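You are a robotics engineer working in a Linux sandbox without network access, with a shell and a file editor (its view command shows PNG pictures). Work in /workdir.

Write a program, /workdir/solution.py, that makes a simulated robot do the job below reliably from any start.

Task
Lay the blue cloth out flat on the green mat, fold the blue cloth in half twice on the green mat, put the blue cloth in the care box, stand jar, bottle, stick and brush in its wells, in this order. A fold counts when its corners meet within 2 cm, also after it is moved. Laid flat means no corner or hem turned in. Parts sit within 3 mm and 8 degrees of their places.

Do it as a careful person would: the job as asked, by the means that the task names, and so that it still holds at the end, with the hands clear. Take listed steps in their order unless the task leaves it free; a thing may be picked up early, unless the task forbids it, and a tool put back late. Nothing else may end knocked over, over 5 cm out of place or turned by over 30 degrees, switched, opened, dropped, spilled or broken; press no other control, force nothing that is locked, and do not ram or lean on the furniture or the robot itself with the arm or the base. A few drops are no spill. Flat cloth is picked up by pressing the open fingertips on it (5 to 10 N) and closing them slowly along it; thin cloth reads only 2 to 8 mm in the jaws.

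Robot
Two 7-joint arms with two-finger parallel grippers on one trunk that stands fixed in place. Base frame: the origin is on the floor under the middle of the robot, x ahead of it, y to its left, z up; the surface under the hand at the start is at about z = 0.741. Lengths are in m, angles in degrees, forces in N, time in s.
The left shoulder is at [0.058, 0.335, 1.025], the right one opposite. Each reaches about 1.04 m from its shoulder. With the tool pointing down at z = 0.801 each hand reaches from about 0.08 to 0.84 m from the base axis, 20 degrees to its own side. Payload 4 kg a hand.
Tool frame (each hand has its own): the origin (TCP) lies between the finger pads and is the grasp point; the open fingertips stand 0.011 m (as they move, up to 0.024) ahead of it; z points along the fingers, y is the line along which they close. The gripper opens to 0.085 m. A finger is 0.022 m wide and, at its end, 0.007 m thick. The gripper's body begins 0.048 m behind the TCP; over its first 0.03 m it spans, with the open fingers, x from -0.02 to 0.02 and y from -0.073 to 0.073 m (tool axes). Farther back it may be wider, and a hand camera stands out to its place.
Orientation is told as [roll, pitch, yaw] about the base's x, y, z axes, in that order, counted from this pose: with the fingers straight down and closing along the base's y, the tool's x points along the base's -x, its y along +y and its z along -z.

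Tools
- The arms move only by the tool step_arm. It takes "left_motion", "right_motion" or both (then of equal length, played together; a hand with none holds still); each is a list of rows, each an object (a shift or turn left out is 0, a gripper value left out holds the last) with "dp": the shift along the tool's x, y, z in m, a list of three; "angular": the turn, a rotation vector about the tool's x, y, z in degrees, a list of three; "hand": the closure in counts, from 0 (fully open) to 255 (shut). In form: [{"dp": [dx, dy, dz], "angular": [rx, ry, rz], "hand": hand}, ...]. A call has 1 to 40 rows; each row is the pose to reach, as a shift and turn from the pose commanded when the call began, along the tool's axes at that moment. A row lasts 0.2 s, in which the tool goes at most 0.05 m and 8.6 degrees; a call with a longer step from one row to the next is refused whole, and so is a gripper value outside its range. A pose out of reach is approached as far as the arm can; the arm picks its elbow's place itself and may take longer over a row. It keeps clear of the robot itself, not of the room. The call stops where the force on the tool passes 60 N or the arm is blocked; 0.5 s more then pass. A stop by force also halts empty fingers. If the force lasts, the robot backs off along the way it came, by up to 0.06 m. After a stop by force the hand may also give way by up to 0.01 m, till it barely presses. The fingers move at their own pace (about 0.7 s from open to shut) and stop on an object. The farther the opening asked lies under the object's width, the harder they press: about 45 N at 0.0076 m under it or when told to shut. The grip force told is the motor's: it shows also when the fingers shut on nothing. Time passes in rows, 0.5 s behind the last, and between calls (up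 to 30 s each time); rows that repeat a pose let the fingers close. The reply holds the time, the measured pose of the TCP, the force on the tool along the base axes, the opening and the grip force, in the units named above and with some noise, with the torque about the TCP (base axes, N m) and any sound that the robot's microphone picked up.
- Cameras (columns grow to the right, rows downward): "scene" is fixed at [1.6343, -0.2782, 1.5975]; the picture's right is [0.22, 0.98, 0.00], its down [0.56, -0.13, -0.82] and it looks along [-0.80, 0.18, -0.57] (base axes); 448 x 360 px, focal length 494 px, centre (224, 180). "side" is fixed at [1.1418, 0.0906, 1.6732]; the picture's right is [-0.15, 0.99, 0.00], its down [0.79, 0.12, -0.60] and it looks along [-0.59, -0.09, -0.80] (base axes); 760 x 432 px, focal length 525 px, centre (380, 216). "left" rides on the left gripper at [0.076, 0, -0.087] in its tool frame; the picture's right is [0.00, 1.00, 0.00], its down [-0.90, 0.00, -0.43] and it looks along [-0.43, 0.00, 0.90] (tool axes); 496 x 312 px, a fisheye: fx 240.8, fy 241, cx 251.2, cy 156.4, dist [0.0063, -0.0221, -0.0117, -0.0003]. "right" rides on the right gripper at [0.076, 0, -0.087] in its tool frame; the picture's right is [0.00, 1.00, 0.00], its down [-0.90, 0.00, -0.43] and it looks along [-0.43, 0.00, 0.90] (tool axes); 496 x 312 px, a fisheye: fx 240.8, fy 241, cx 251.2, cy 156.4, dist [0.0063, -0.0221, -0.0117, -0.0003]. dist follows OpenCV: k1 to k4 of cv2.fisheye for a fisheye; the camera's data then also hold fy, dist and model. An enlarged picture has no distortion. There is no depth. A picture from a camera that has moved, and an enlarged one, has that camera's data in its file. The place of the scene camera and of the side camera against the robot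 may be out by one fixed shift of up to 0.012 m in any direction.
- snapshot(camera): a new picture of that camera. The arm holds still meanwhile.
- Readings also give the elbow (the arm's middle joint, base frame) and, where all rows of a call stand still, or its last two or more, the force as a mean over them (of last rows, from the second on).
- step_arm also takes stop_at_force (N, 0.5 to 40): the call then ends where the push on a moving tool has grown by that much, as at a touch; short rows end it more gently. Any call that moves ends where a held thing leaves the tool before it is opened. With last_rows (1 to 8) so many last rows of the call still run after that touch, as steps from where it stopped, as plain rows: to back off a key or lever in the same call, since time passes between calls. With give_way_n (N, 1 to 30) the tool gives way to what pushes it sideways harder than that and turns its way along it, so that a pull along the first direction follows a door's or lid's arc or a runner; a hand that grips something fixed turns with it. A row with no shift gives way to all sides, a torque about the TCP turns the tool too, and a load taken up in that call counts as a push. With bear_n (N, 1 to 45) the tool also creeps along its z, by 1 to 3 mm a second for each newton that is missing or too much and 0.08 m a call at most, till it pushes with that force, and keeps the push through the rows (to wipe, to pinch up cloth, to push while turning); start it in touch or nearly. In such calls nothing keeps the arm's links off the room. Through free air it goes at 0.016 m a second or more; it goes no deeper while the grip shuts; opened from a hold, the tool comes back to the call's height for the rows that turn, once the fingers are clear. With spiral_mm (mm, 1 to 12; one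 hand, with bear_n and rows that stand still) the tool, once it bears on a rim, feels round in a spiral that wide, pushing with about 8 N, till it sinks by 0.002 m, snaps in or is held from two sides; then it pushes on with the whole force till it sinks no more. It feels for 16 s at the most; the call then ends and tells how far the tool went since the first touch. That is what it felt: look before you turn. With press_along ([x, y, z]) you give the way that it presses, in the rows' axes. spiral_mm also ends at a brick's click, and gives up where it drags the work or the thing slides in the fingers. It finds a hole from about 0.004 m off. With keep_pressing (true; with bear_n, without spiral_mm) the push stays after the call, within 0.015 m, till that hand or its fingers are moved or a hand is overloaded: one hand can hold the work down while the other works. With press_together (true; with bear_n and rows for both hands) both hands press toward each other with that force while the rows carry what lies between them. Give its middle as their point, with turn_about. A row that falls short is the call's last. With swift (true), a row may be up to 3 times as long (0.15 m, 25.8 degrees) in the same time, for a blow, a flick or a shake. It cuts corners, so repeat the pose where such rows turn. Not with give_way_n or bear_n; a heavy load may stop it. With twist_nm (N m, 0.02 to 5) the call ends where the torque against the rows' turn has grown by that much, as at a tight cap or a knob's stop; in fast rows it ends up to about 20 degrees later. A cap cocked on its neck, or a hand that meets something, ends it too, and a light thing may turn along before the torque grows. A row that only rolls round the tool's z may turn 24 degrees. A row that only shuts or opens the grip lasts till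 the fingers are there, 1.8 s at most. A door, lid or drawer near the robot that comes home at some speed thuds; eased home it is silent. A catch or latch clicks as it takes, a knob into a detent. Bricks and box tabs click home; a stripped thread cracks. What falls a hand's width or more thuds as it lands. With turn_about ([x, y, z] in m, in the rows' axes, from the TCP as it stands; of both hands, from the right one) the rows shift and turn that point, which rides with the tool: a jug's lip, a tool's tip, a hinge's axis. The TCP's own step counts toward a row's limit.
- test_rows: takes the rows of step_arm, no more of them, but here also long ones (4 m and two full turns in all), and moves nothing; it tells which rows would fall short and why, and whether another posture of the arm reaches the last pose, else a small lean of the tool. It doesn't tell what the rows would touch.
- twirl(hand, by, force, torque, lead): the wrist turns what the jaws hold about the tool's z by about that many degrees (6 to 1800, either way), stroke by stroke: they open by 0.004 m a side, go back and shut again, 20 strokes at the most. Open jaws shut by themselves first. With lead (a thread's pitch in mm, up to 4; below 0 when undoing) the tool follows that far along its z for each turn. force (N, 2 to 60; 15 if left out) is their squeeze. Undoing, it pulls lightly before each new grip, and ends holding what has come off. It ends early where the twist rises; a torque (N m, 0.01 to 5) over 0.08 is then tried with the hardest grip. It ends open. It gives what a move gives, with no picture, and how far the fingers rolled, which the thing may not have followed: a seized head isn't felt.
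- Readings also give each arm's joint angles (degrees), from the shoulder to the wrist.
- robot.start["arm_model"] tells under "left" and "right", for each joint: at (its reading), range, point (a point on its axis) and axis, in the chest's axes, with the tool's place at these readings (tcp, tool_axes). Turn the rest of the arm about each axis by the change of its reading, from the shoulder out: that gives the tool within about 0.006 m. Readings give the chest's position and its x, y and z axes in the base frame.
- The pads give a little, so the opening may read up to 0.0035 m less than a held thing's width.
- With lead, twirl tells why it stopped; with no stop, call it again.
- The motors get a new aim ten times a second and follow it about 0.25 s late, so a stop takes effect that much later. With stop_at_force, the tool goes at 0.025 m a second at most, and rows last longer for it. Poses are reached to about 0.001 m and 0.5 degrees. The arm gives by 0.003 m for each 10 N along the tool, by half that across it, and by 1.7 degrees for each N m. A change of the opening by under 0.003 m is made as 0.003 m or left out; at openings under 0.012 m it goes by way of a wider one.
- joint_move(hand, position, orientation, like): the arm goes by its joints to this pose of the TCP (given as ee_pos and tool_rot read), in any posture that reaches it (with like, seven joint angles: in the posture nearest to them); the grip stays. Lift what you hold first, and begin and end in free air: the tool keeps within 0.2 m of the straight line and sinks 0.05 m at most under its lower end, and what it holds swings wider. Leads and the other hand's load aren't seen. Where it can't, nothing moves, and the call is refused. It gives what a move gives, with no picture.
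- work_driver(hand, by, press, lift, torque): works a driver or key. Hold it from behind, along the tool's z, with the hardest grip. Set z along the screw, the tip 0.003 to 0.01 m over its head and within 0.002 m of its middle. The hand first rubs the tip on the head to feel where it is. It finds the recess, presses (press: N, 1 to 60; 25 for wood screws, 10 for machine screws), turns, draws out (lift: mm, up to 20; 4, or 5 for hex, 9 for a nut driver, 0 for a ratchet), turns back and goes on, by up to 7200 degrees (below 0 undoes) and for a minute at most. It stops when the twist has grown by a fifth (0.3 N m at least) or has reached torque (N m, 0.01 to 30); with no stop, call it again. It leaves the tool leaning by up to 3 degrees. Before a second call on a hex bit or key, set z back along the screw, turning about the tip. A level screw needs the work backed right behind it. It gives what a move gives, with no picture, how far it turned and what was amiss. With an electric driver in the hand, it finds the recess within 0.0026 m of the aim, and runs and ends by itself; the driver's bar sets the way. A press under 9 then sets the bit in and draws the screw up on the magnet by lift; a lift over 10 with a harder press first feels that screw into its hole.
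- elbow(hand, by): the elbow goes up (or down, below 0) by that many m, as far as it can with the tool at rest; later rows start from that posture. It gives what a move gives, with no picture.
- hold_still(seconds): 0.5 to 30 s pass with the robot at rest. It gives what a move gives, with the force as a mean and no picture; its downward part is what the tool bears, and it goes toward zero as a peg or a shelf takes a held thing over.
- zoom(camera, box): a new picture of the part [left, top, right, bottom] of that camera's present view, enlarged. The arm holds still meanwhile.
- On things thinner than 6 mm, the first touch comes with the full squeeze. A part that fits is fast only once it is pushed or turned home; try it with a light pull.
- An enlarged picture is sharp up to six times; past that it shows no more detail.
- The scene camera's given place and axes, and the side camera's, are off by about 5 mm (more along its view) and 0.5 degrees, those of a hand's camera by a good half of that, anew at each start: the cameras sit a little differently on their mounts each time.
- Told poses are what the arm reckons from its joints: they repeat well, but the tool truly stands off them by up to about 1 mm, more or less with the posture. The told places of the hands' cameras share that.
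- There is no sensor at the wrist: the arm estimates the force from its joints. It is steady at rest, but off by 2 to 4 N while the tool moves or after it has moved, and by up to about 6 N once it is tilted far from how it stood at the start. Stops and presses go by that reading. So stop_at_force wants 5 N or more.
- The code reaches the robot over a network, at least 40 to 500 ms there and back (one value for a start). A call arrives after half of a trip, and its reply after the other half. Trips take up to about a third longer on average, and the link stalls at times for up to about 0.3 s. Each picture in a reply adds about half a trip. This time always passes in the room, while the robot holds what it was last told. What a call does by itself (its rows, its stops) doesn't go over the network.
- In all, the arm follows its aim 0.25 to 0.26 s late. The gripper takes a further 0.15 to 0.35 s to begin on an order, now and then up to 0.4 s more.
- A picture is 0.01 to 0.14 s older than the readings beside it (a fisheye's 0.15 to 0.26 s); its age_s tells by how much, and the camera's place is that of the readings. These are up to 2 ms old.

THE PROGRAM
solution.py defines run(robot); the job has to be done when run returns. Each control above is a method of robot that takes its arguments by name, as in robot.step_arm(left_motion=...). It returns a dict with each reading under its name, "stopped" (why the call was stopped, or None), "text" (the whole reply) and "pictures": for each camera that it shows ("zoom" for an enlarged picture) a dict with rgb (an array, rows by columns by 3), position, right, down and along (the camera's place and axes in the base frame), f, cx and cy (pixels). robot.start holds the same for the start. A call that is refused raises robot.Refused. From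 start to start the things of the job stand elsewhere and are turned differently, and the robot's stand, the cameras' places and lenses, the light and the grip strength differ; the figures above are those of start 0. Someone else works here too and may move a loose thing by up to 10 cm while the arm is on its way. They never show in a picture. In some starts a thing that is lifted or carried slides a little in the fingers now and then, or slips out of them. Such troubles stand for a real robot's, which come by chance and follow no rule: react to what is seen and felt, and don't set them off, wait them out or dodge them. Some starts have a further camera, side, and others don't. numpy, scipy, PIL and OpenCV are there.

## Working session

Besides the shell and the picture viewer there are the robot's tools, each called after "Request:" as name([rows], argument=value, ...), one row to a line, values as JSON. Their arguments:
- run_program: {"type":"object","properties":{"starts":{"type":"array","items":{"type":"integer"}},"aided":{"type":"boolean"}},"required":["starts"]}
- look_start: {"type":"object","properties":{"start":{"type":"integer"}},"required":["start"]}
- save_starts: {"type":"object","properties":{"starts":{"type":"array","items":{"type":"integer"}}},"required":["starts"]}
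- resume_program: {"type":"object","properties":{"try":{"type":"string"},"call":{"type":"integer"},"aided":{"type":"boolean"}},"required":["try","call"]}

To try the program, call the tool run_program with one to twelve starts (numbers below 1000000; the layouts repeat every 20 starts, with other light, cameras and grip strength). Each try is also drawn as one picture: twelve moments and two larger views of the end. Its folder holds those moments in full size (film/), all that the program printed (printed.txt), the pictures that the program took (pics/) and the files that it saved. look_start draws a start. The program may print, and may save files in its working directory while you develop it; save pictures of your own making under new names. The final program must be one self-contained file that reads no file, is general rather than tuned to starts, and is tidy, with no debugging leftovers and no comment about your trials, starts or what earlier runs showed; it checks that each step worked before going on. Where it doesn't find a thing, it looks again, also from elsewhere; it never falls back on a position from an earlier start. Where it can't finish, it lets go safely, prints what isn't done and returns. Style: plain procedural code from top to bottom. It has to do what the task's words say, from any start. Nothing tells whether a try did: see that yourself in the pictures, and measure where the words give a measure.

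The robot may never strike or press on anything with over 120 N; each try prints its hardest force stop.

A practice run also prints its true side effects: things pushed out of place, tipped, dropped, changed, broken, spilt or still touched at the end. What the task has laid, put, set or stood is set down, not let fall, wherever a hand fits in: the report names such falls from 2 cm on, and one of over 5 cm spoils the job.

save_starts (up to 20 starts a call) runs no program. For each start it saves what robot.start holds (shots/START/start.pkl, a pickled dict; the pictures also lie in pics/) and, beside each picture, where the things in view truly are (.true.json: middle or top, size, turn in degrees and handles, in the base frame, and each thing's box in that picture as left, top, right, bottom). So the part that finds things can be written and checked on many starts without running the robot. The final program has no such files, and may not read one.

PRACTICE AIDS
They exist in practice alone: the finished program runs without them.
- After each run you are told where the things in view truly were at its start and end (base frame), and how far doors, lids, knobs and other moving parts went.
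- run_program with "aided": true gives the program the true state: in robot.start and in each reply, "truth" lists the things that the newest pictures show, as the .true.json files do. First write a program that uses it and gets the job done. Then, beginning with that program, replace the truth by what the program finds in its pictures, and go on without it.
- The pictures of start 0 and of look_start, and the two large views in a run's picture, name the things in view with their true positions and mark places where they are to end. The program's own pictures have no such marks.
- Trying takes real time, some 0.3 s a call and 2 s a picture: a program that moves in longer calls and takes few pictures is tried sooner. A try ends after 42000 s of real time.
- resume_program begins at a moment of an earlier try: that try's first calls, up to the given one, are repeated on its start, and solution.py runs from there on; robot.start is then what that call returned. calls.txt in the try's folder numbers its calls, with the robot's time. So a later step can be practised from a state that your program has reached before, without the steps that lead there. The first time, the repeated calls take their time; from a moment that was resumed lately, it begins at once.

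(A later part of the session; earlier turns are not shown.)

```bash
cd /workdir && cat src/g_discs.py src/b_survey.py; cat dev/mk.sh dev/u12.py; cat tmp/ed.py; ls dev tmp | head -150; cat tmp/judge.py
```

```text
# ---------------------------------------------------------------- seeing the things and their wells

# Each thing from its foot up: the height at which a band ends, its radius and the colours that it may show.
THINGS = {'jar': ((0.033, 0.0215, 'cream navy'), (0.045, 0.0215, 'black')),
          'bottle': ((0.044, 0.015, 'amber tan cream'), (0.057, 0.0135, 'amber'), (0.074, 0.009, 'black')),
          'stick': ((0.04, 0.0125, 'cream'), (0.058, 0.012, 'red')),
          'brush': ((0.043, 0.01, 'tan'), (0.052, 0.0085, ''), (0.073, 0.009, 'bristle'))}
# The tints of each colour, from shaded to lit.
SHADES = {'black': ((0.05, 0.06, 3.3), (-0.01, -0.03, 5.0)), 'navy': ((-0.3, -0.4, 3.4), (-0.25, -0.3, 4.3)),
          'cream': ((0.12, 0.36, 4.4), (0.1, 0.28, 5.6)), 'amber': ((0.95, 0.95, 3.6), (1.1, 1.25, 4.5)),
          'red': ((1.65, 0.45, 3.6), (1.15, 0.18, 4.8)), 'tan': ((0.62, 0.88, 4.0), (0.45, 0.7, 5.25)),
          'bristle': ((0.3, 0.4, 3.5), (0.22, 0.26, 4.55)), 'wood': ((0.42, 0.45, 4.3), (0.42, 0.39, 5.2))}
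WELLS = {'jar': 0.022, 'bottle': 0.016, 'stick': 0.0135, 'brush': 0.011}       # radii
WELL_TOP, WELL_FLOOR, BOX_FLOOR = 0.027, 0.009, 0.006                          # heights above the table
CELL = 0.00125                                                                 # of the plan views for these


def width_of(name):
    return 2 * THINGS[name][0][1]


def height_of(name):
    return THINGS[name][-1][0]


def tints(rgb):
    """Red over green and green over blue, both doubled, and the brightness, all as logarithms."""
    r, g, b = np.moveaxis(np.log(rgb + 8), -1, 0)
    return np.stack([2 * (r - g), 2 * (g - b), g], -1)


def likeness(image, names):
    """How near each cell of an image of tints comes to one of these colours, from 0 to 1."""
    best = 0
    for name in names.split():
        shaded, lit = np.array(SHADES[name], np.float32)
        share = np.clip((image[..., 2:] - shaded[2]) / (lit[2] - shaded[2]), 0, 1)
        slack = 0.09 + 0.08 * norm(shaded[:2])
        best = np.maximum(best, np.exp(-0.5 * (norm(image - shaded - share * (lit - shaded)) / slack) ** 2))
    return best


def band_maps(view, name):
    """For each band of a thing, numbered from 1, how surely each cell of the view shows it."""
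    image = cv2.GaussianBlur(tints(view), (0, 0), 0.7)
    coarse = cv2.medianBlur(np.clip(view[::4, ::4], 0, 255).astype(np.uint8), 15)
    contrast = norm((image - tints(cv2.resize(coarse, view.shape[1::-1]).astype(np.float32))) * [1, 1, 0.6])
    rival = np.maximum(np.exp(-0.5 * (contrast / 0.13) ** 2), 0.25 * likeness(image, 'wood')).astype(np.float32) + 0.03
    unseen = ndimage.binary_dilation(view.min(-1) == 0, iterations=2)
    fits = {k: likeness(image, band[2]) for k, band in enumerate(THINGS[name], 1) if band[2]}
    return {k: np.where(unseen, np.float32(0.3), fit / (fit + rival)) for k, fit in fits.items()}


def fall_on(eye, rays, z):
    return eye[:2] + rays[..., :2] * ((z - eye[2]) / rays[..., 2:])


def sketch(eye, name, middle, axis, origin, size):
    """The bands of a thing, numbered from 1, as they fall on the table when seen from the eye."""
    across = along(np.cross(axis, [0.01, 0, 1]))
    circle = unit(np.arange(0, 360, 22.5)).T @ [across, np.cross(axis, across)]
    ends = np.r_[0, [band[0] for band in THINGS[name]]] - height_of(name) / 2
    labels = np.zeros((size, size), np.uint8)
    for k in sorted(range(len(ends) - 1), key=lambda k: -norm(middle + axis * ends[k] - eye)):
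        points = np.vstack([middle + axis * end + THINGS[name][k][1] * circle for end in ends[k:k + 2]])
        cells = (fall_on(eye, points - eye, state['table']) - origin) / CELL
        cv2.fillConvexPoly(labels, cv2.convexHull(np.round(cells[:, ::-1]).astype(np.int32)), k + 1)
    return labels


def agreement(maps, labels, play):
    """For each small shift of a sketch, how well each band's colour fills it and keeps within it."""
    x, y, columns, rows = cv2.boundingRect(cv2.dilate(labels[play:-play, play:-play], np.ones((7, 7))))
    labels = labels[y + play:y + play + rows, x + play:x + play + columns]
    total, weights = 0, 1e-6
    for k, fit in maps.items():
        inner = (labels == k).astype(np.float32)
        outer = cv2.dilate(inner, np.ones((7, 7))) * (labels == 0)
        if inner.sum() > 20:
            pattern = inner / inner.sum() - (1 if k == max(maps) else 0.6) * outer / max(outer.sum(), 1)
            merit = cv2.matchTemplate(fit[y:y + rows + 2 * play, x:x + columns + 2 * play], pattern, cv2.TM_CCORR)
            total = total + np.sqrt(inner.sum()) * np.log(np.maximum(merit, 0) + 0.1)
            weights += np.sqrt(inner.sum())
    return np.exp(total / weights) - 0.1


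def on_table(place):
    ahead, aside = place - state['mat']
    return -0.212 < ahead < 0.38 and abs(aside) < 0.505


def could_be_thing(eye, ray):
    """Whether the ray passes low over the table, and not into an empty well."""
    low, rim, high = (fall_on(eye, ray, state['table'] + z) for z in (0, WELL_TOP, 0.07))
    return (on_table(low) or on_table(high)) and all(
        norm(rim - place) > WELLS[name] for name, place in state['wells'].items() if name not in state['done'])


def find_thing(pic, name, centre, half):
    """The best fit of this thing to the picture: its merit, its middle, and its direction if it lies, else None."""
    eye, reach, play = pic['position'], 90, 8
    places = grid(centre, half + reach * CELL, CELL)
    maps = band_maps(plan(pic, places), name)
    size = min(THINGS[name][-1][1], 0.014) / CELL
    blobs = cv2.GaussianBlur(maps[len(THINGS[name])], (0, 0), 0.6 * size)
    blobs -= cv2.GaussianBlur(blobs, (0, 0), 2 * size)
    peaks = np.argwhere((blobs > 0.15) & (blobs == ndimage.maximum_filter(blobs, 21)))
    peaks = [peak for peak in map(tuple, peaks) if np.abs(places[peak] - centre).max() < half - CELL
             and could_be_thing(eye, above(places[peak]) - eye)]
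    peaks = sorted(peaks, key=lambda peak: -blobs[peak])[:5]
    best = (0, None, None)
    for turn in (None, *range(0, 360, 10)):
        axis = np.array([0, 0, 1.0] if turn is None else [*unit(turn), 0])
        head, tall = axis * (height_of(name) / 2 - 0.006), height_of(name) if turn is None else width_of(name)
        for row, column in peaks:
            ray = above(places[row, column]) - eye
            z = ground(fall_on(eye, ray, state['table'] + WELL_TOP)) + tall / 2
            middle = above(fall_on(eye, ray, state['table'] + z + head[2]) - head[:2], z)
            labels = sketch(eye, name, middle, axis, places[row - reach, column - reach], 2 * reach + 1)
            window = np.s_[row - reach:row + reach + 1, column - reach:column + reach + 1]
            merit = agreement({k: fit[window] for k, fit in maps.items()}, labels, play) - 0.03 * (turn is not None)
            shift = (np.array(np.unravel_index(merit.argmax(), merit.shape)) - play) * CELL
            place = middle[:2] + shift * (eye[2] - middle[2]) / (eye[2] - state['table'])
            if merit.max() > best[0] and on_table(place + head[:2]) and on_table(place - head[:2]):
                best = (merit.max(), place, turn)
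    return best


def ring(image, radius, count=12):
    """For each cell of a plan view, the values at so many points on a circle round it."""
    return np.array([cv2.warpAffine(image, np.array([[1, 0, -dy], [0, 1, -dx]]), image.shape[1::-1])
                     for dx, dy in unit(np.arange(count) * 360 / count).T * radius / CELL])


def find_well(pic, name, centre, half):
    """Where the picture shows this thing's empty well; None if nowhere."""
    places = grid(centre, half, CELL)
    image = cv2.GaussianBlur(tints(plan(pic, places, WELL_TOP)), (0, 0), 0.5)
    inner, outer = ring(image, WELLS[name] - 0.0015), ring(image, WELLS[name] + 0.0015)
    score = np.sort(np.minimum(outer - inner, 0.5)[..., 2], 0)[1:9].mean(0)
    for band in (inner, outer):
        score -= np.maximum(norm(band.mean(0)[..., :2] - [0.12, 0.29]) - 0.25, 0)
    return places[np.unravel_index(score.argmax(), score.shape)] if score.max() >= 0.25 else None


def rim_rays(pic, centre, radius, height):
    """Rays to the points at which the picture shows the edge of the disc that lies about there."""
    outward = unit(np.arange(0, 360, 7.5)).T
    radii = radius + np.linspace(-0.003, 0.003, 41)
    strips = plan(pic, centre + outward[:, None] * radii[:, None], height)
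    slope = norm(ndimage.gaussian_filter(strips, (0.7, 3, 0), order=(0, 1, 0), mode=('wrap', 'nearest', 'nearest')))
    weight = np.maximum(slope - 0.6 * slope.max(1, keepdims=True), 1e-9)
    edge = centre + outward * (weight @ radii / weight.sum(1))[:, None]
    return np.array([above(point, height) for point in edge]) - pic['position']


def centred(pic, centre, radius, height):
    """The exact middle of the disc that lies about there."""
    for _ in range(2):
        points = fall_on(pic['position'], rim_rays(pic, centre, radius, height), state['table'] + height)
        centre = least_squares(lambda x: norm(points - x[:2]) - x[2], [*centre, radius], loss='cauchy',
                               f_scale=0.0003, x_scale=0.001).x[:2]
    return centre

# ---------------------------------------------------------------- the mat and the cameras' mounts

MAT_GREEN = np.array([86, 124, 99])         # the hand cameras' colours are scaled to show the mat so


def begin(robot):
    state.update({'robot': robot, 'now': robot.start, 'table': 0.741, 'chest': np.array(robot.start['chest position']),
                  'lens': {hand: robot.start['pictures'][hand] for hand in HANDS},
                  'mount': {hand: np.zeros(6) for hand in HANDS}, 'balance': {hand: 1 for hand in HANDS},
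                  'mat': np.zeros(2), 'hangs': 0, 'stowed': False, 'well lost': False, 'things': {}, 'done': []})


def find_mat(pics):
    """Middle, turn and half side of the mat, from whatever the pictures show of it."""
    places = grid([0.6, 0], 0.7, 0.004)
    mask = largest(np.any([green(plan(pic, places)) for pic in pics], axis=0))
    if mask.sum() * 0.004 ** 2 < 0.08:
        return None
    middle, sides, turn = cv2.minAreaRect(places[mask].astype(np.float32))
    return np.array([*middle, (turn + 45) % 90 - 45, np.mean(sides) / 2])


def mat_edges(pic, mat, margin):
    """Rays to the points where the picture shows the mat's green next to bare wood, and the side of each."""
    rays, sides = [], []
    offsets = np.linspace(-margin, margin, 49)
    for side in (-1, 0, 1):
        out = unit(mat[2] + 90 * side)
        line = mat[:2] + out * mat[3] + np.outer(np.linspace(-0.93, 0.93, 60) * mat[3], square_to(out))
        strips = plan(pic, line[:, None] + offsets[:, None] * out)
        inner, outer = strips[:, :8].mean(1), strips[:, -8:].mean(1)
        step_colour = inner - outer
        share = np.einsum('ijk,ik->ij', strips - outer[:, None], step_colour) / (norm(step_colour) ** 2 + 1)[:, None]
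        good = green(inner) & (outer[:, 0] > 1.1 * outer[:, 1]) & (outer[:, 1] > outer[:, 2]) & (outer[:, 0] > 50)
        good &= np.abs(np.diff(ndimage.uniform_filter1d(share, 5, axis=1), axis=1)).sum(1) < 1.6
        edge = line + np.outer((np.clip(share, 0, 1).mean(1) * 2 - 1) * margin, out)
        rays += [above(p) - pic['position'] for p in edge[good]]
        sides += [side] * int(good.sum())
    return np.reshape(rays, (-1, 3)), np.array(sides, int)


def fit_mounts(views, mat):
    """Find the mat and the errors of the hand cameras' mounts that make all views of its edges agree."""
    spread = np.r_[[0.003] * 3, [0.006] * 3]
    x = np.r_[mat, state['table'], np.zeros(12)]
    for margin in (0.02, 0.01):
        seen = []
        for hand, pic in views:
            error = x[5:11] if hand == LEFT else x[11:]
            rays, sides = mat_edges(corrected(pic, error), x[:4], margin)
            seen.append((hand, pic, Rotation.from_rotvec(-pic['axes'] @ error[3:]).apply(rays), sides))

        def misfit(x):
            parts = [(x[5:] / np.tile(spread, 2)), [(x[4] - state['table']) / 0.002]]
            for hand, pic, rays, sides in seen:
                error = x[5:11] if hand == LEFT else x[11:]
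                eye = pic['position'] + pic['axes'] @ error[:3]
                rays = Rotation.from_rotvec(pic['axes'] @ error[3:]).apply(rays)
                points = eye[:2] + rays[:, :2] * ((x[4] - eye[2]) / rays[:, 2:])
                off = np.sum((points - x[:2]) * unit(x[2] + 90 * sides).T, 1) - x[3]
                parts.append(0.6 * np.arcsinh(off / (0.0004 + 0.002 * norm(rays))))
            return np.concatenate(parts)

        if sum(len(sides) for *_, sides in seen) < 150:
            return None
        x = least_squares(misfit, x, x_scale=np.r_[0.003, 0.003, 0.3, 0.003, 0.003, spread, spread]).x
    return x


def survey_mat():
    """Find the mat, then look at it from three sides with each hand to learn how their cameras sit."""
    pics = list(state['now']['pictures'].values())
    mat = find_mat([state['now']['pictures']['scene']])
    if mat is None:
        travel({hand: rest_pose(hand) for hand in HANDS}, settle=1)
        mat = find_mat(pics + [snapshot(camera) for camera in ('scene', *HANDS)])
    if mat is None:
        raise Trouble('the mat was not found')
    state['mat'], views = mat[:2], []
    for heading, ahead, aside, height in ((-90, -0.06, 0.17, 0.28), (0, -0.17, 0.2, 0.13), (90, -0.04, 0.17, 0.3)):
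        travel({hand: reaching(hand, above(mat[:2] + [ahead, aside * SIGN[hand]], height), heading * SIGN[hand])
                for hand in HANDS}, settle=2, height=0.13)
        views += [(hand, snapshot(hand)) for hand in HANDS]
    mat = find_mat([pic for _, pic in views])
    fit = None if mat is None else fit_mounts(views, mat)
    if fit is None:
        raise Trouble("the mat's edges were not seen")
    state.update({'mat': fit[:2], 'mat size': fit[3], 'table': fit[4], 'mount': {LEFT: fit[5:11], RIGHT: fit[11:]}})

    for hand in HANDS:
        seen = np.vstack([pic['rgb'][green(pic['rgb'])] for camera, pic in views if camera == hand])
        state['balance'][hand] = MAT_GREEN / np.median(seen, axis=0)
#!/bin/bash
# dev/mk.sh devfile : practice build
cd /workdir; cat src/*.py dev/wrap.py $1 > solution.py; python3 -m py_compile solution.py && wc -l solution.py; date
_run=run; PATIENCE=600
def run(robot):
    try: _run(Logged(robot))
    except Exception as e:
        import traceback; print('CRASH',state['now']['time'],traceback.format_exc()[-500:])
    print('done',state['done'],'wall',DEV.get('wall'))
def sub(path, old, new):
    s=open(path).read(); assert s.count(old)==1,(path,old[:60],s.count(old)); open(path,'w').write(s.replace(old,new))
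def between(path,a,b,new):
    s=open(path).read(); i=s.index(a); j=s.index(b,i) if b else len(s); open(path,'w').write(s[:i]+new+s[j:])
A,B,C,D,E,F,G,H,I=['/workdir/src/'+n+'.py' for n in 'a_base b_survey c_outline d_handle e_spread f_fold g_discs h_box i_things'.split()]; W='/workdir/dev/wrap.py'
dev:
e1.py
e10.py
e11.py
e12.py
e13.py
e14.py
e2.py
e3.py
e4.py
e5.py
e6.py
e7.py
e8.py
e9.py
fake.py
final.py
lib.py
mk.sh
mkres.py
mkx.sh
off.py
plans.py
s1.py
saved.py
show.py
srcmod.py
u1.py
u10.py
u11.py
u12.py
u13.py
u14.py
u15.py
u16.py
u17.py
u18.py
u2.py
u3.py
u4.py
u5.py
u6.py
u7.py
u8.py
u9.py
wrap.py
x1.py
x2.py
x3.py
x4.py

tmp:
R.pkl
a.png
args
b.png
ce.py
cs.py
cs2.py
d2.py
data.py
dt.py
dt2.py
dv.py
e.py
e1.py
e2.py
e39.py
e39b.py
e40.py
e41.py
e42.py
e47.py
e47b.py
e48.py
e49.py
e50.py
e51.py
e52.py
e53.py
e54.py
ed.py
fin.py
final.py
fk.py
fl.py
folds.pkl
heaps.pkl
heaps.py
hp.py
hq.py
judge.py
log.pkl
m0.png
m1.png
mont.py
notes.txt
o1.txt
o2.txt
o5.txt
p1.py
p2.py
q.py
q1.py
solution_v050.py
solution_v053.py
solution_v054.py
src_v020
src_v026
src_v027
src_v028
src_v029
src_v030
src_v031
src_v035
src_v036
src_v038
src_v039
src_v043
src_v044
src_v046
src_v048
src_v049
src_v050
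src_v051
src_v053
st.py
steps.txt
t.png
t1.png
t1.py
t2.png
tile.py
v.py
v1.py
v2.py
v3.py
v4.py
v5.py
v6.py
v7.py
v8.py
v9.py
w1.py
w10.py
w11.py
w12.py
w13.py
w14.py
w15.py
# paste-free judge is not possible (truth only in the tool reply); helper for corner gaps: python3 tmp/judge.py '[[..],[..],[..],[..]]' ...
import sys,json,numpy as np
for a in sys.argv[1:]:
    C=np.array(json.loads(a)); print(round(1000*np.linalg.norm(C[:,None]-C,axis=2).max(),1),end=' ')
print()
```

```bash
cd /workdir && cp -r src tmp/src_v054 && cat dev/wrap.py
```

```text
# ---- practice only
import pickle, sys
LOG=[]; DEV={}
def peek(what,*a):
    if isinstance(what,dict):
        extra={k:v for k,v in what.items() if 'reach' in k or 'sound' in k}
        if (what['stopped'] or extra) and 'as much as was asked' not in str(what['stopped']): print('  !',what['time'],DEV['who'],str(what['stopped'])[:70],str(list(extra.values()))[:130] if extra else '')
    elif what=='say': open('notes.txt','a').write(' '.join(str(np.round(x,4).tolist() if isinstance(x,(np.ndarray,float)) else x) for x in (state['now']['time'],*a))+'\n')
    elif what=='cloth':
        C=quadrangle(a[0]); mm=lambda v:np.round(v*1000).astype(int).tolist(); peek('say','cloth',cloth_truth(),'sides',mm(norm(np.roll(C,-1,0)-C)),'gaps',mm(missing(a[0])),'slack',mm(threads(a[0])[0].max()))
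    elif what=='tag': DEV['tag']=a[0]
    elif what=='heel': DEV['tag']=what; close_up(RIGHT,a[0],a[1])
    elif what=='data': LOG.append((a[0],a[1],DEV.get('truth'))); pickle.dump(LOG,open('log.pkl','wb'))
    else:
        P=np.array(a[0],float); rad=a[1] if len(a)>1 else 0.2; cam=a[2] if len(a)>2 else 'scene'
        pic=DEV['pics'].get(cam)
        if not DEV.get('truth'): return
        if cam=='scene' and project(pic,P)[1]>350 and 'side' in DEV['pics']: cam='side'; pic=DEV['pics'][cam]
        if pic is None: return
        DEV['tag']=what
        if cam in HANDS: call('zoom',camera=cam,box=[180,130,320,270]); return
        uv=project(pic,P); r=pic['f']*rad/np.linalg.norm(P-pic['position']); H,Wd=pic['rgb'].shape[:2]
        try: call('zoom',camera=cam,box=[int(max(0,uv[0]-r)),int(max(0,uv[1]-r)),int(min(Wd,uv[0]+r)),int(min(H,uv[1]+r))])
        except Exception as e: pass
def truth(name): return next((t for t in DEV.get('truth') or [] if t['name']==name),None)
def cloth_truth():
    c=truth('blue cloth')
    if c is None: return None
    C=np.array(c['own_corners']); return (c['lies_open'],np.round(np.linalg.norm(C[:,None]-C[None],axis=2)[np.triu_indices(4,1)]*1000).astype(int).tolist())
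class Logged:
    def __init__(s,r):
        s.r=r; s.start=r.start; s.Refused=r.Refused; DEV['truth']=r.start.get('truth'); DEV['pics']=dict(r.start.get('pictures',{})); DEV['n']=0
    def __getattr__(s,name):
        def f(**kw):
            fr=sys._getframe(1); names=[]
            while fr and len(names)<8: names.append(fr.f_code.co_name); fr=fr.f_back
            names=[n for n in names if not n.startswith('<') and n not in('call','step','move','go','travel','snapshot','close_up','peek')]
            DEV['who']='/'.join(names[:2][::-1]); r=getattr(s.r,name)(**kw); DEV['n']+=1
            if 'truth' in r: DEV['truth']=r['truth']
            if 'right_elbow' in r:
                open('steps.txt','a').write(f"{DEV['n']} {r['time']} {name} {DEV['who']} L{r['left_ee_pos']} {r['left_grip_width']} R{r['right_ee_pos']} {r['right_grip_width']} e{r['right_elbow'][1]} j{[round(x) for x in r['left_joint angles'][:3]+r['right_joint angles'][:3]]} {str(r['stopped'])[:50]} {(truth('blue cloth') or {}).get('own_corners')}\n")
                if state['mat'].any(): DEV['wall']=min(DEV.get('wall',(9,)),(round(float(r['right_elbow'][1]-state['mat'][1]+0.56),3),r['time']))
            if name in('zoom','snapshot'):
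                cam=kw['camera']; p=dict(r['pictures']['zoom' if name=='zoom' else cam]); p['rgb']=cv2.imencode('.png',p['rgb'])[1]; p['cam']=cam; p['n']=DEV['n']; p['time']=state['now']['time']
                if cam in HANDS: p['tcp'],p['axes']=tool(cam); p['mount']=state['mount'][cam]; p['width']=reading(cam,'grip_width')
                p['state']=pickle.loads(pickle.dumps({k:v for k,v in state.items() if k not in('robot','now','lens')}))
                LOG.append((DEV.pop('tag',DEV['who']),p,DEV['truth'])); pickle.dump(LOG,open('log.pkl','wb'))
            return r
        return f
KEYS=[[0.61, 0.0, 0.78, 0.292], [0.61, 0.05, 0.753, 0.34], [0.56, -0.1, 0.689, 0.198], [0.56, -0.05, 0.662, 0.196], [0.61, -0.1, 0.75, 0.194], [0.51, -0.1, 0.675, 0.167], [0.56, -0.1, 0.674, 0.183], [0.61, -0.05, 0.707, 0.236], [0.51, -0.15, 0.659, 0.123], [0.61, -0.15, 0.734, 0.141], [0.71, -0.1, 0.833, 0.165], [0.56, -0.05, 0.699, 0.183], [0.61, 0.0, 0.713, 0.323], [0.61, 0.0, 0.749, 0.252], [0.66, -0.1, 0.784, 0.129], [0.51, 0.0, 0.669, 0.289], [0.51, -0.05, 0.63, 0.254], [0.51, 0.0, 0.613, 0.265], [0.56, -0.1, 0.674, 0.253], [0.66, 0.0, 0.799, 0.238]]
def which():
    T={t['name']:t for t in state['robot'].start['truth']}
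    return int(np.argmin(np.linalg.norm(np.array(KEYS)-(T['green mat']['top'][:2]+T['blue cloth']['centre'][:2]),axis=1)))
NAMES={'jar':'polish jar','bottle':'dip bottle','stick':'rouge stick','brush':'dusting brush'}
def off_truth(name,q):
    t=truth(NAMES[name]); return None if t is None else (np.round((np.array(t['centre'][:2])-q[:2])*1000).astype(int).tolist(),t['foot_top_z'][0],t['tilt'])
def well_error(name):
    t=truth('care box')
    return None if t is None else np.round((state['wells'][name]-t['top'][:2]-[-0.14,dict(jar=.07,bottle=.0116,stick=-.0382,brush=-.0828)[name]])*1000,1).tolist()
def corner_truth(way):
    if truth('blue cloth') is None: return None
    C=np.array(truth('blue cloth')['own_corners'])[:,:2]*1000; return np.round((C-C.mean(0))@np.array([unit(way-90),unit(way)]).T).astype(int).tolist()
def hang_truth(hold):
    if truth('blue cloth') is None: return None
    C=np.array(truth('blue cloth')['own_corners'])-pose(RIGHT)[:3]; u=unit(hold['line'])
    return [[int(1000*v) for v in (c[:2]@u,c[2],c[:2]@square_to(u))] for c in C[[1,0,3,2]]]
```

```bash
cd /workdir && cat tmp/w30.py tmp/w31.py tmp/w32.py tmp/w34.py; ls runs | tail -50; cat dev/u13.py dev/u14.py dev/u15.py dev/u16.py | head -120
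```

```text
# contact sheet of a final-build try's pictures: python3 tmp/w30.py RUN START t0 t1 [W] [COLS]
import sys,glob,os,cv2,numpy as np,json
run,start,t0,t1=sys.argv[1],sys.argv[2],float(sys.argv[3]),float(sys.argv[4]); W=int(sys.argv[5]) if len(sys.argv)>5 else 300; C=int(sys.argv[6]) if len(sys.argv)>6 else 5
d=f'/workdir/runs/{int(run):03d}_start{start}'
calls=[l.split() for l in open(d+'/calls.txt')]; calls=[(int(c[0]),float(c[1])) for c in calls if c[3] in('zoom','snapshot')]
pics=[p for p in sorted(glob.glob(d+'/pics/*.png'),key=lambda p:int(os.path.basename(p).split('_')[0])) if not os.path.basename(p).startswith('000')]
assert len(pics)==len(calls),(len(pics),len(calls))
T=[]
for (n,t),p in zip(calls,pics):
    if t0<=t<=t1:
        im=cv2.imread(p); s=W/max(im.shape[:2]); im=cv2.resize(im,None,fx=s,fy=s,interpolation=cv2.INTER_AREA); o=np.zeros((W,W,3),np.uint8); o[:im.shape[0],:im.shape[1]]=im[:W,:W]
        cv2.putText(o,f'{n} {t:.0f}s {os.path.basename(p)[:3]}',(3,14),0,0.5,(0,255,255),1); T.append(o)
T+=[np.zeros((W,W,3),np.uint8)]*(-len(T)%C)
cv2.imwrite('/workdir/tmp/t.png',np.vstack([np.hstack(T[i:i+C]) for i in range(0,len(T),C)])); print(len(T))
# cloth measures in every close-up of final-build tries: python3 tmp/w31.py RUN...
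import sys,glob,os,json,cv2,numpy as np,importlib.util
spec=importlib.util.spec_from_file_location('S','/workdir/tmp/solution_v053.py'); S=importlib.util.module_from_spec(spec); spec.loader.exec_module(S)
S.state['table']=0.741
def load(p):
    j=json.load(open(p[:-4]+'.json')); j={k:np.array(v) if isinstance(v,list) else v for k,v in j.items()}; rgb=cv2.imread(p)[...,::-1].astype(np.float32)
    cl=(rgb[...,2]>245)&(rgb[...,0]<240); rgb[cl,2]=np.maximum(rgb[cl,2],1.25*rgb[cl,1]); j['rgb']=np.ascontiguousarray(rgb); return j
def one(d):
    out=[]
    for p in sorted(glob.glob(d+'/pics/*_zoom.png'),key=lambda p:int(os.path.basename(p).split('_')[0])):
        pic=load(p)
        if pic['position'][2]<1.0: continue
        c=S.fall_on(pic['position'],pic['along'],0.741); cl=S.cloth_in(pic,c)
        if not cl or not cl['whole']: continue
        a=cl['area']/S.HEM**2; n=os.path.basename(p)[:3]
        if a>0.85:
            k=np.argmin(S.quadrangle(cl)@S.unit(45)); m=np.roll(S.missing(cl),-k)
            out.append(f"{n}:{a:.2f}/t{S.threads(cl)[0].max()*1000:.0f}/"+','.join(f'{v*1000:.0f}' for v in m))
        else: out.append(f'{n}:{a:.2f}')
    return os.path.basename(d)+' '+' '.join(out)
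if __name__=='__main__':
    from multiprocessing import Pool
    ds=[d for r in sys.argv[1:] for d in sorted(glob.glob(f'/workdir/runs/{int(r):03d}_start*'))]
    for s in Pool(4).map(one,ds): print(s)
import sys; sys.path.insert(0,'/workdir/tmp')
from w31 import *
def cl(run,s,n):
    pic=load(f'/workdir/runs/{run:03d}_start{s}/pics/{n:03d}_zoom.png'); return S.cloth_in(pic,S.fall_on(pic['position'],pic['along'],0.741))
if __name__=='__main__':
  for run,s,n in((54,234,152),(54,234,265),(53,222,107),(54,234,510),(53,219,337)):
    c=cl(run,s,n); F=S.facing(c)
    print(s,n,'sides',np.round(1000*(S.side_lengths(F)-S.HEM/2*np.array([2,1,2,1]))),'missing',np.round(1000*S.missing(c)),'top',[np.round(1000*S.top_corner(c['pic'],F,k)[1]) for k in(1,2)])
  rows=[]
  for run,s,ns in((53,216,(73,83,92,101)),(54,234,(170,178,186,194,201)),(53,219,(71,80,90,98,108)),(53,219,(291,299,308,317,324)),(54,233,(166,174,182,191)),(53,212,(156,165,174,182)),(54,234,(475,482,489,496))):
    ims=[]
    for n in ns:
        c=cl(run,s,n); k=S.facing(c)[2]; im=S.plan(c['pic'],S.grid(k-[0.03,0.03],0.055,0.0005))[::-1,::-1]; g=im.mean(-1); im=np.clip((im-im.reshape(-1,3).mean(0))*1.8+128,0,255).astype(np.uint8)[...,::-1].copy(); cv2.putText(im,f'{s} {n}',(3,14),0,0.5,(0,255,255),1); ims.append(im)
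    rows.append(np.hstack(ims+[0*ims[0]]*(5-len(ims))))
  cv2.imwrite('/workdir/tmp/t.png',np.vstack(rows))
import sys,pickle,numpy as np,inspect
sys.path.insert(0,'/workdir/tmp')
from w31 import S
D=pickle.load(open('/workdir/tmp/folds.pkl','rb'))
src=inspect.getsource(S.inner_hem)
V={'blue':"strip[..., 2] + 10",'green':"strip[..., 1] + 10",'rg':"strip[..., :2].sum(-1) + 20"}
R=[]
for o in D:
    S.state.update(table=o['table'],mat=o['mat']); c=o['cloth']; c['pic']['rgb']=c['pic']['rgb'].astype(np.float32); C=o['C']; G=np.linalg.norm(C[:,None]-C,axis=2)
    dbl=c['area']>0.04; true=np.sort(G,1)[:,1].max() if dbl else G.max(); inbox=c['middle'][1]<o['mat'][1]-0.25
    r=[]
    for k,v in V.items():
        exec(src.replace(V['blue'],v),S.__dict__)
        r.append(S.corners_apart(c,0,(1,2)) if dbl else S.corners_apart(c,90 if inbox else 45,[1]))
    R.append((dbl,inbox,true*1000,*(1000*np.array(r)),o['clip'],o['run'],o['time']))
for r in sorted(R): print(('D' if r[0] else 'B' if r[1] else 'Q'),' '.join(f'{x:.0f}' for x in r[2:6]),f'{r[6]:.2f}' if r[6]>0.02 else '',end=' | ')
050_start210
050_start211
051_start160
051_start161
051_start162
051_start163
051_start164
051_start165
051_start166
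051_start167
051_start168
051_start169
051_start170
051_start171
052_start172
052_start173
052_start174
052_start175
052_start176
052_start177
052_start178
052_start179
052_start180
052_start181
052_start182
052_start183
053_start212
053_start213
053_start214
053_start215
053_start216
053_start217
053_start218
053_start219
053_start220
053_start221
053_start222
053_start223
054_start224
054_start225
054_start226
054_start227
054_start228
054_start229
054_start230
054_start231
054_start232
054_start233
054_start234
054_start239
PATIENCE=260
def nip_v(v,crease,inward):
    if v=='along':
        if not land({RIGHT: touch_pose(RIGHT, crease + 0.016 * inward, angle(inward), lean=22)}, PINCH): return False
        z=tool(RIGHT)[0][2]; gather([RIGHT])
    else:
        depth,width,dip,force={'hard':(0.03,0.04,7,20),'deep':(0.056,0.066,5,12)}[v]
        q = touch_pose(RIGHT, crease + (depth-width/2) * inward, angle(inward)-90, width)
        if q is None or not land({RIGHT: shifted(q, 0, 0, 0, 0, *(dip * inward))}, width): return False
        press([RIGHT],force); z=tool(RIGHT)[0][2]
        gather([RIGHT], width, np.r_[(width/2-0.002) * inward, 0, 0, 6 * inward],force)
    peek('say','NIP',v,reading(RIGHT,'grip_width'),round(1000*(tool(RIGHT)[0][2]-z),1),cloth_truth(),corner_truth(45))
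    return holding(RIGHT)
def trial(cloth,v):
    corners = facing(cloth, 45); crease = corners[[0, 3]].mean(0); inward = along(corners[1:3].mean(0) - crease)
    peek('say','BEFORE',v,cloth_truth(),corner_truth(45))
    if nip_v(v,crease,inward):
        q=pose(RIGHT); at=lambda s,h: reaching(RIGHT,above(q[:2]-s*inward,h),q[3])
        go(RIGHT,at(0.0,0.01),at(0.015,0.04),at(0.02,0.075),speed=0.07,spin=25)
        peek('up_'+v,above(crease+0.05*inward,0.03),0.11)
        peek('say','UP',v,reading(RIGHT,'grip_width'),cloth_truth(),corner_truth(45))
        go(RIGHT,at(0.04,0.05),at(0.055,0.02),at(0.062,0.005),speed=0.06)
        widths = np.r_[np.linspace(0.013, 0.024, 3), 0.024, 0.024]
        step({RIGHT: [shifted(pose(RIGHT), *(-0.3 * w * inward*(v!='along'))) for w in np.r_[0, widths[:-1]]]}, {RIGHT: widths})
        lift([RIGHT], 0.08); state['cloth']=cloth['middle']-0.04*inward
    let_go(); cloth=look_at_cloth(radius=0.15)
    peek('say','AFTER',v,cloth_truth(),corner_truth(45))
    if folded(cloth,2,0.045): cloth,_=square_up(cloth,2,45)
    return cloth
def job():
    survey_mat(); survey_box(); find_cloth()
    cloth=spread_cloth(); peek('say','FLAT',cloth_truth())
    for times,fold in ((1,fold_once),(2,fold_twice)):
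        for again in range(2):
            fold(cloth); let_go(); cloth=look_at_cloth(radius=(0.21,0.15)[times-1])
            peek('cloth',cloth); peek('say','FOLDS',times,cloth_truth())
            if not folded(cloth,times-1): break
        if not folded(cloth,times,0.04): return
        cloth,gap=square_up(cloth,times,(0,45)[times-1])
    names=['along','deep','hard']; k=which()
    for i in range(3):
        if not folded(cloth,2,0.045): return
        cloth=trial(cloth,names[(k+i*(1+k//3%2))%3])
def run(robot):
    begin(Logged(robot))
    try: job()
    except Exception as e:
        import traceback; print('CRASH',state['now']['time'],traceback.format_exc()[-300:])
PATIENCE=260
def nip_v(v,crease,inward):
    draw,dip,force={'A':(0.007,3,6),'B':(0.011,3,6),'C':(0.009,0,8)}[v]; width=0.04
    q = touch_pose(RIGHT, crease + 0.012 * inward, angle(inward)-90, width)
    if q is None or not land({RIGHT: shifted(q, 0, 0, 0, 0, *(dip * inward))}, width): return False
    z=tool(RIGHT)[0][2]; start=pose(RIGHT)
    bear({RIGHT: [shifted(start, *(share * draw * inward)) for share in (0.3, 0.7, 1, 1, 1)]}, None, force)
    peek('say','DRAWN',v,round(1000*(pose(RIGHT)-start)[:2]@inward,1),cloth_truth(),corner_truth(45))
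    peek('heel', above(crease+0.015*inward), 0.05, RIGHT)
    widths = np.r_[np.linspace(width, 0.013, 5)[1:], 0, 0, 0]; start=pose(RIGHT)
    knead(widths, {RIGHT: np.outer((width - np.maximum(widths,0.004)) / 2 * 1.1, inward)}, force)
    if reading(RIGHT, 'grip_width') > 0.012: knead([0.013, 0, 0], {RIGHT: np.zeros((3, 2))})
    peek('say','NIP',v,reading(RIGHT,'grip_width'),round(1000*(tool(RIGHT)[0][2]-z),1),round(1000*(pose(RIGHT)-start)[:2]@inward,1),cloth_truth(),corner_truth(45))
    peek('heel', above(crease+0.03*inward), 0.05, RIGHT)
    return holding(RIGHT)
def trial(cloth,v):
    corners = facing(cloth, 45); crease = corners[[0, 3]].mean(0); inward = along(corners[1:3].mean(0) - crease)
    peek('say','BEFORE',v,cloth_truth(),corner_truth(45))
    if nip_v(v,crease,inward):
        q=pose(RIGHT); at=lambda s,h: reaching(RIGHT,above(q[:2]-s*inward,h),q[3])
        go(RIGHT,at(0.0,0.01),at(0.015,0.04),at(0.02,0.075),speed=0.07,spin=25)
        peek('up_'+v,above(crease+0.05*inward,0.03),0.11)
        peek('say','UP',v,reading(RIGHT,'grip_width'),cloth_truth(),corner_truth(45))
        go(RIGHT,at(0.04,0.05),at(0.055,0.02),at(0.062,0.005),speed=0.06)
        widths = np.r_[np.linspace(0.013, 0.024, 3), 0.024, 0.024]
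        step({RIGHT: [shifted(pose(RIGHT), *(-0.3 * w * inward*(v!='along'))) for w in np.r_[0, widths[:-1]]]}, {RIGHT: widths})
        lift([RIGHT], 0.08); state['cloth']=cloth['middle']-0.04*inward
    let_go(); cloth=look_at_cloth(radius=0.15)
    peek('say','AFTER',v,cloth_truth(),corner_truth(45))
    peek('say','top',top_corner(cloth['pic'],facing(cloth,45),1)[1],cloth_truth(),corner_truth(45))
    return cloth
def job():
    survey_mat(); survey_box(); find_cloth()
    cloth=spread_cloth(); peek('say','FLAT',cloth_truth())
    for times,fold in ((1,fold_once),(2,fold_twice)):
        for again in range(2):
            fold(cloth); let_go(); cloth=look_at_cloth(radius=(0.21,0.15)[times-1])
            peek('cloth',cloth); peek('say','FOLDS',times,cloth_truth())
            if not folded(cloth,times-1): break
        if not folded(cloth,times,0.04): return
        peek('say','top',top_corner(cloth['pic'],facing(cloth,45*(times-1)),1)[1],cloth_truth(),corner_truth(45*(times-1)))
    names='ABC'; k=which()
    for i in range(3):
        if not folded(cloth,2,0.045): return
        cloth=trial(cloth,names[(k+i*(1+k//3%2))%3])
def run(robot):
    begin(Logged(robot))
    try: job()
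    except Exception as e:
        import traceback; print('CRASH',state['now']['time'],traceback.format_exc()[-300:])
PATIENCE=470
def job():
    survey_mat(); survey_box(); find_cloth()
    for attempt in range(2):
        cloth=spread_cloth(doubled=attempt>0); peek('say','FLAT',cloth_truth())
        cloth,good=make_double(cloth,0); peek('say','DOUBLE',good)
        if good: cloth,good=make_quarter(cloth); peek('say','QUARTER',good)
        if attempt==0 and cloth['area']<0.38*HEM**2: undo_second_fold(cloth); peek('say','UNDONE',cloth_truth(),corner_truth(0))
def run(robot):
    begin(Logged(robot))
    try: job()
    except Exception as e:
        import traceback; print('CRASH',state['now']['time'],traceback.format_exc()[-300:])
PATIENCE=520; FORCE=True
def ABORT(): return DEV['round']==0
def job():
    survey_mat(); find_cloth()
    for attempt in range(2):
        DEV['round']=attempt
        cloth=spread_cloth(doubled=attempt>0); peek('say','FLAT',cloth_truth())
        cloth,good=make_double(cloth,0.002*attempt); peek('say','DOUBLE',good)
        if good: cloth,good=make_quarter(cloth,0.002*attempt); peek('say','QUARTER',good)
```

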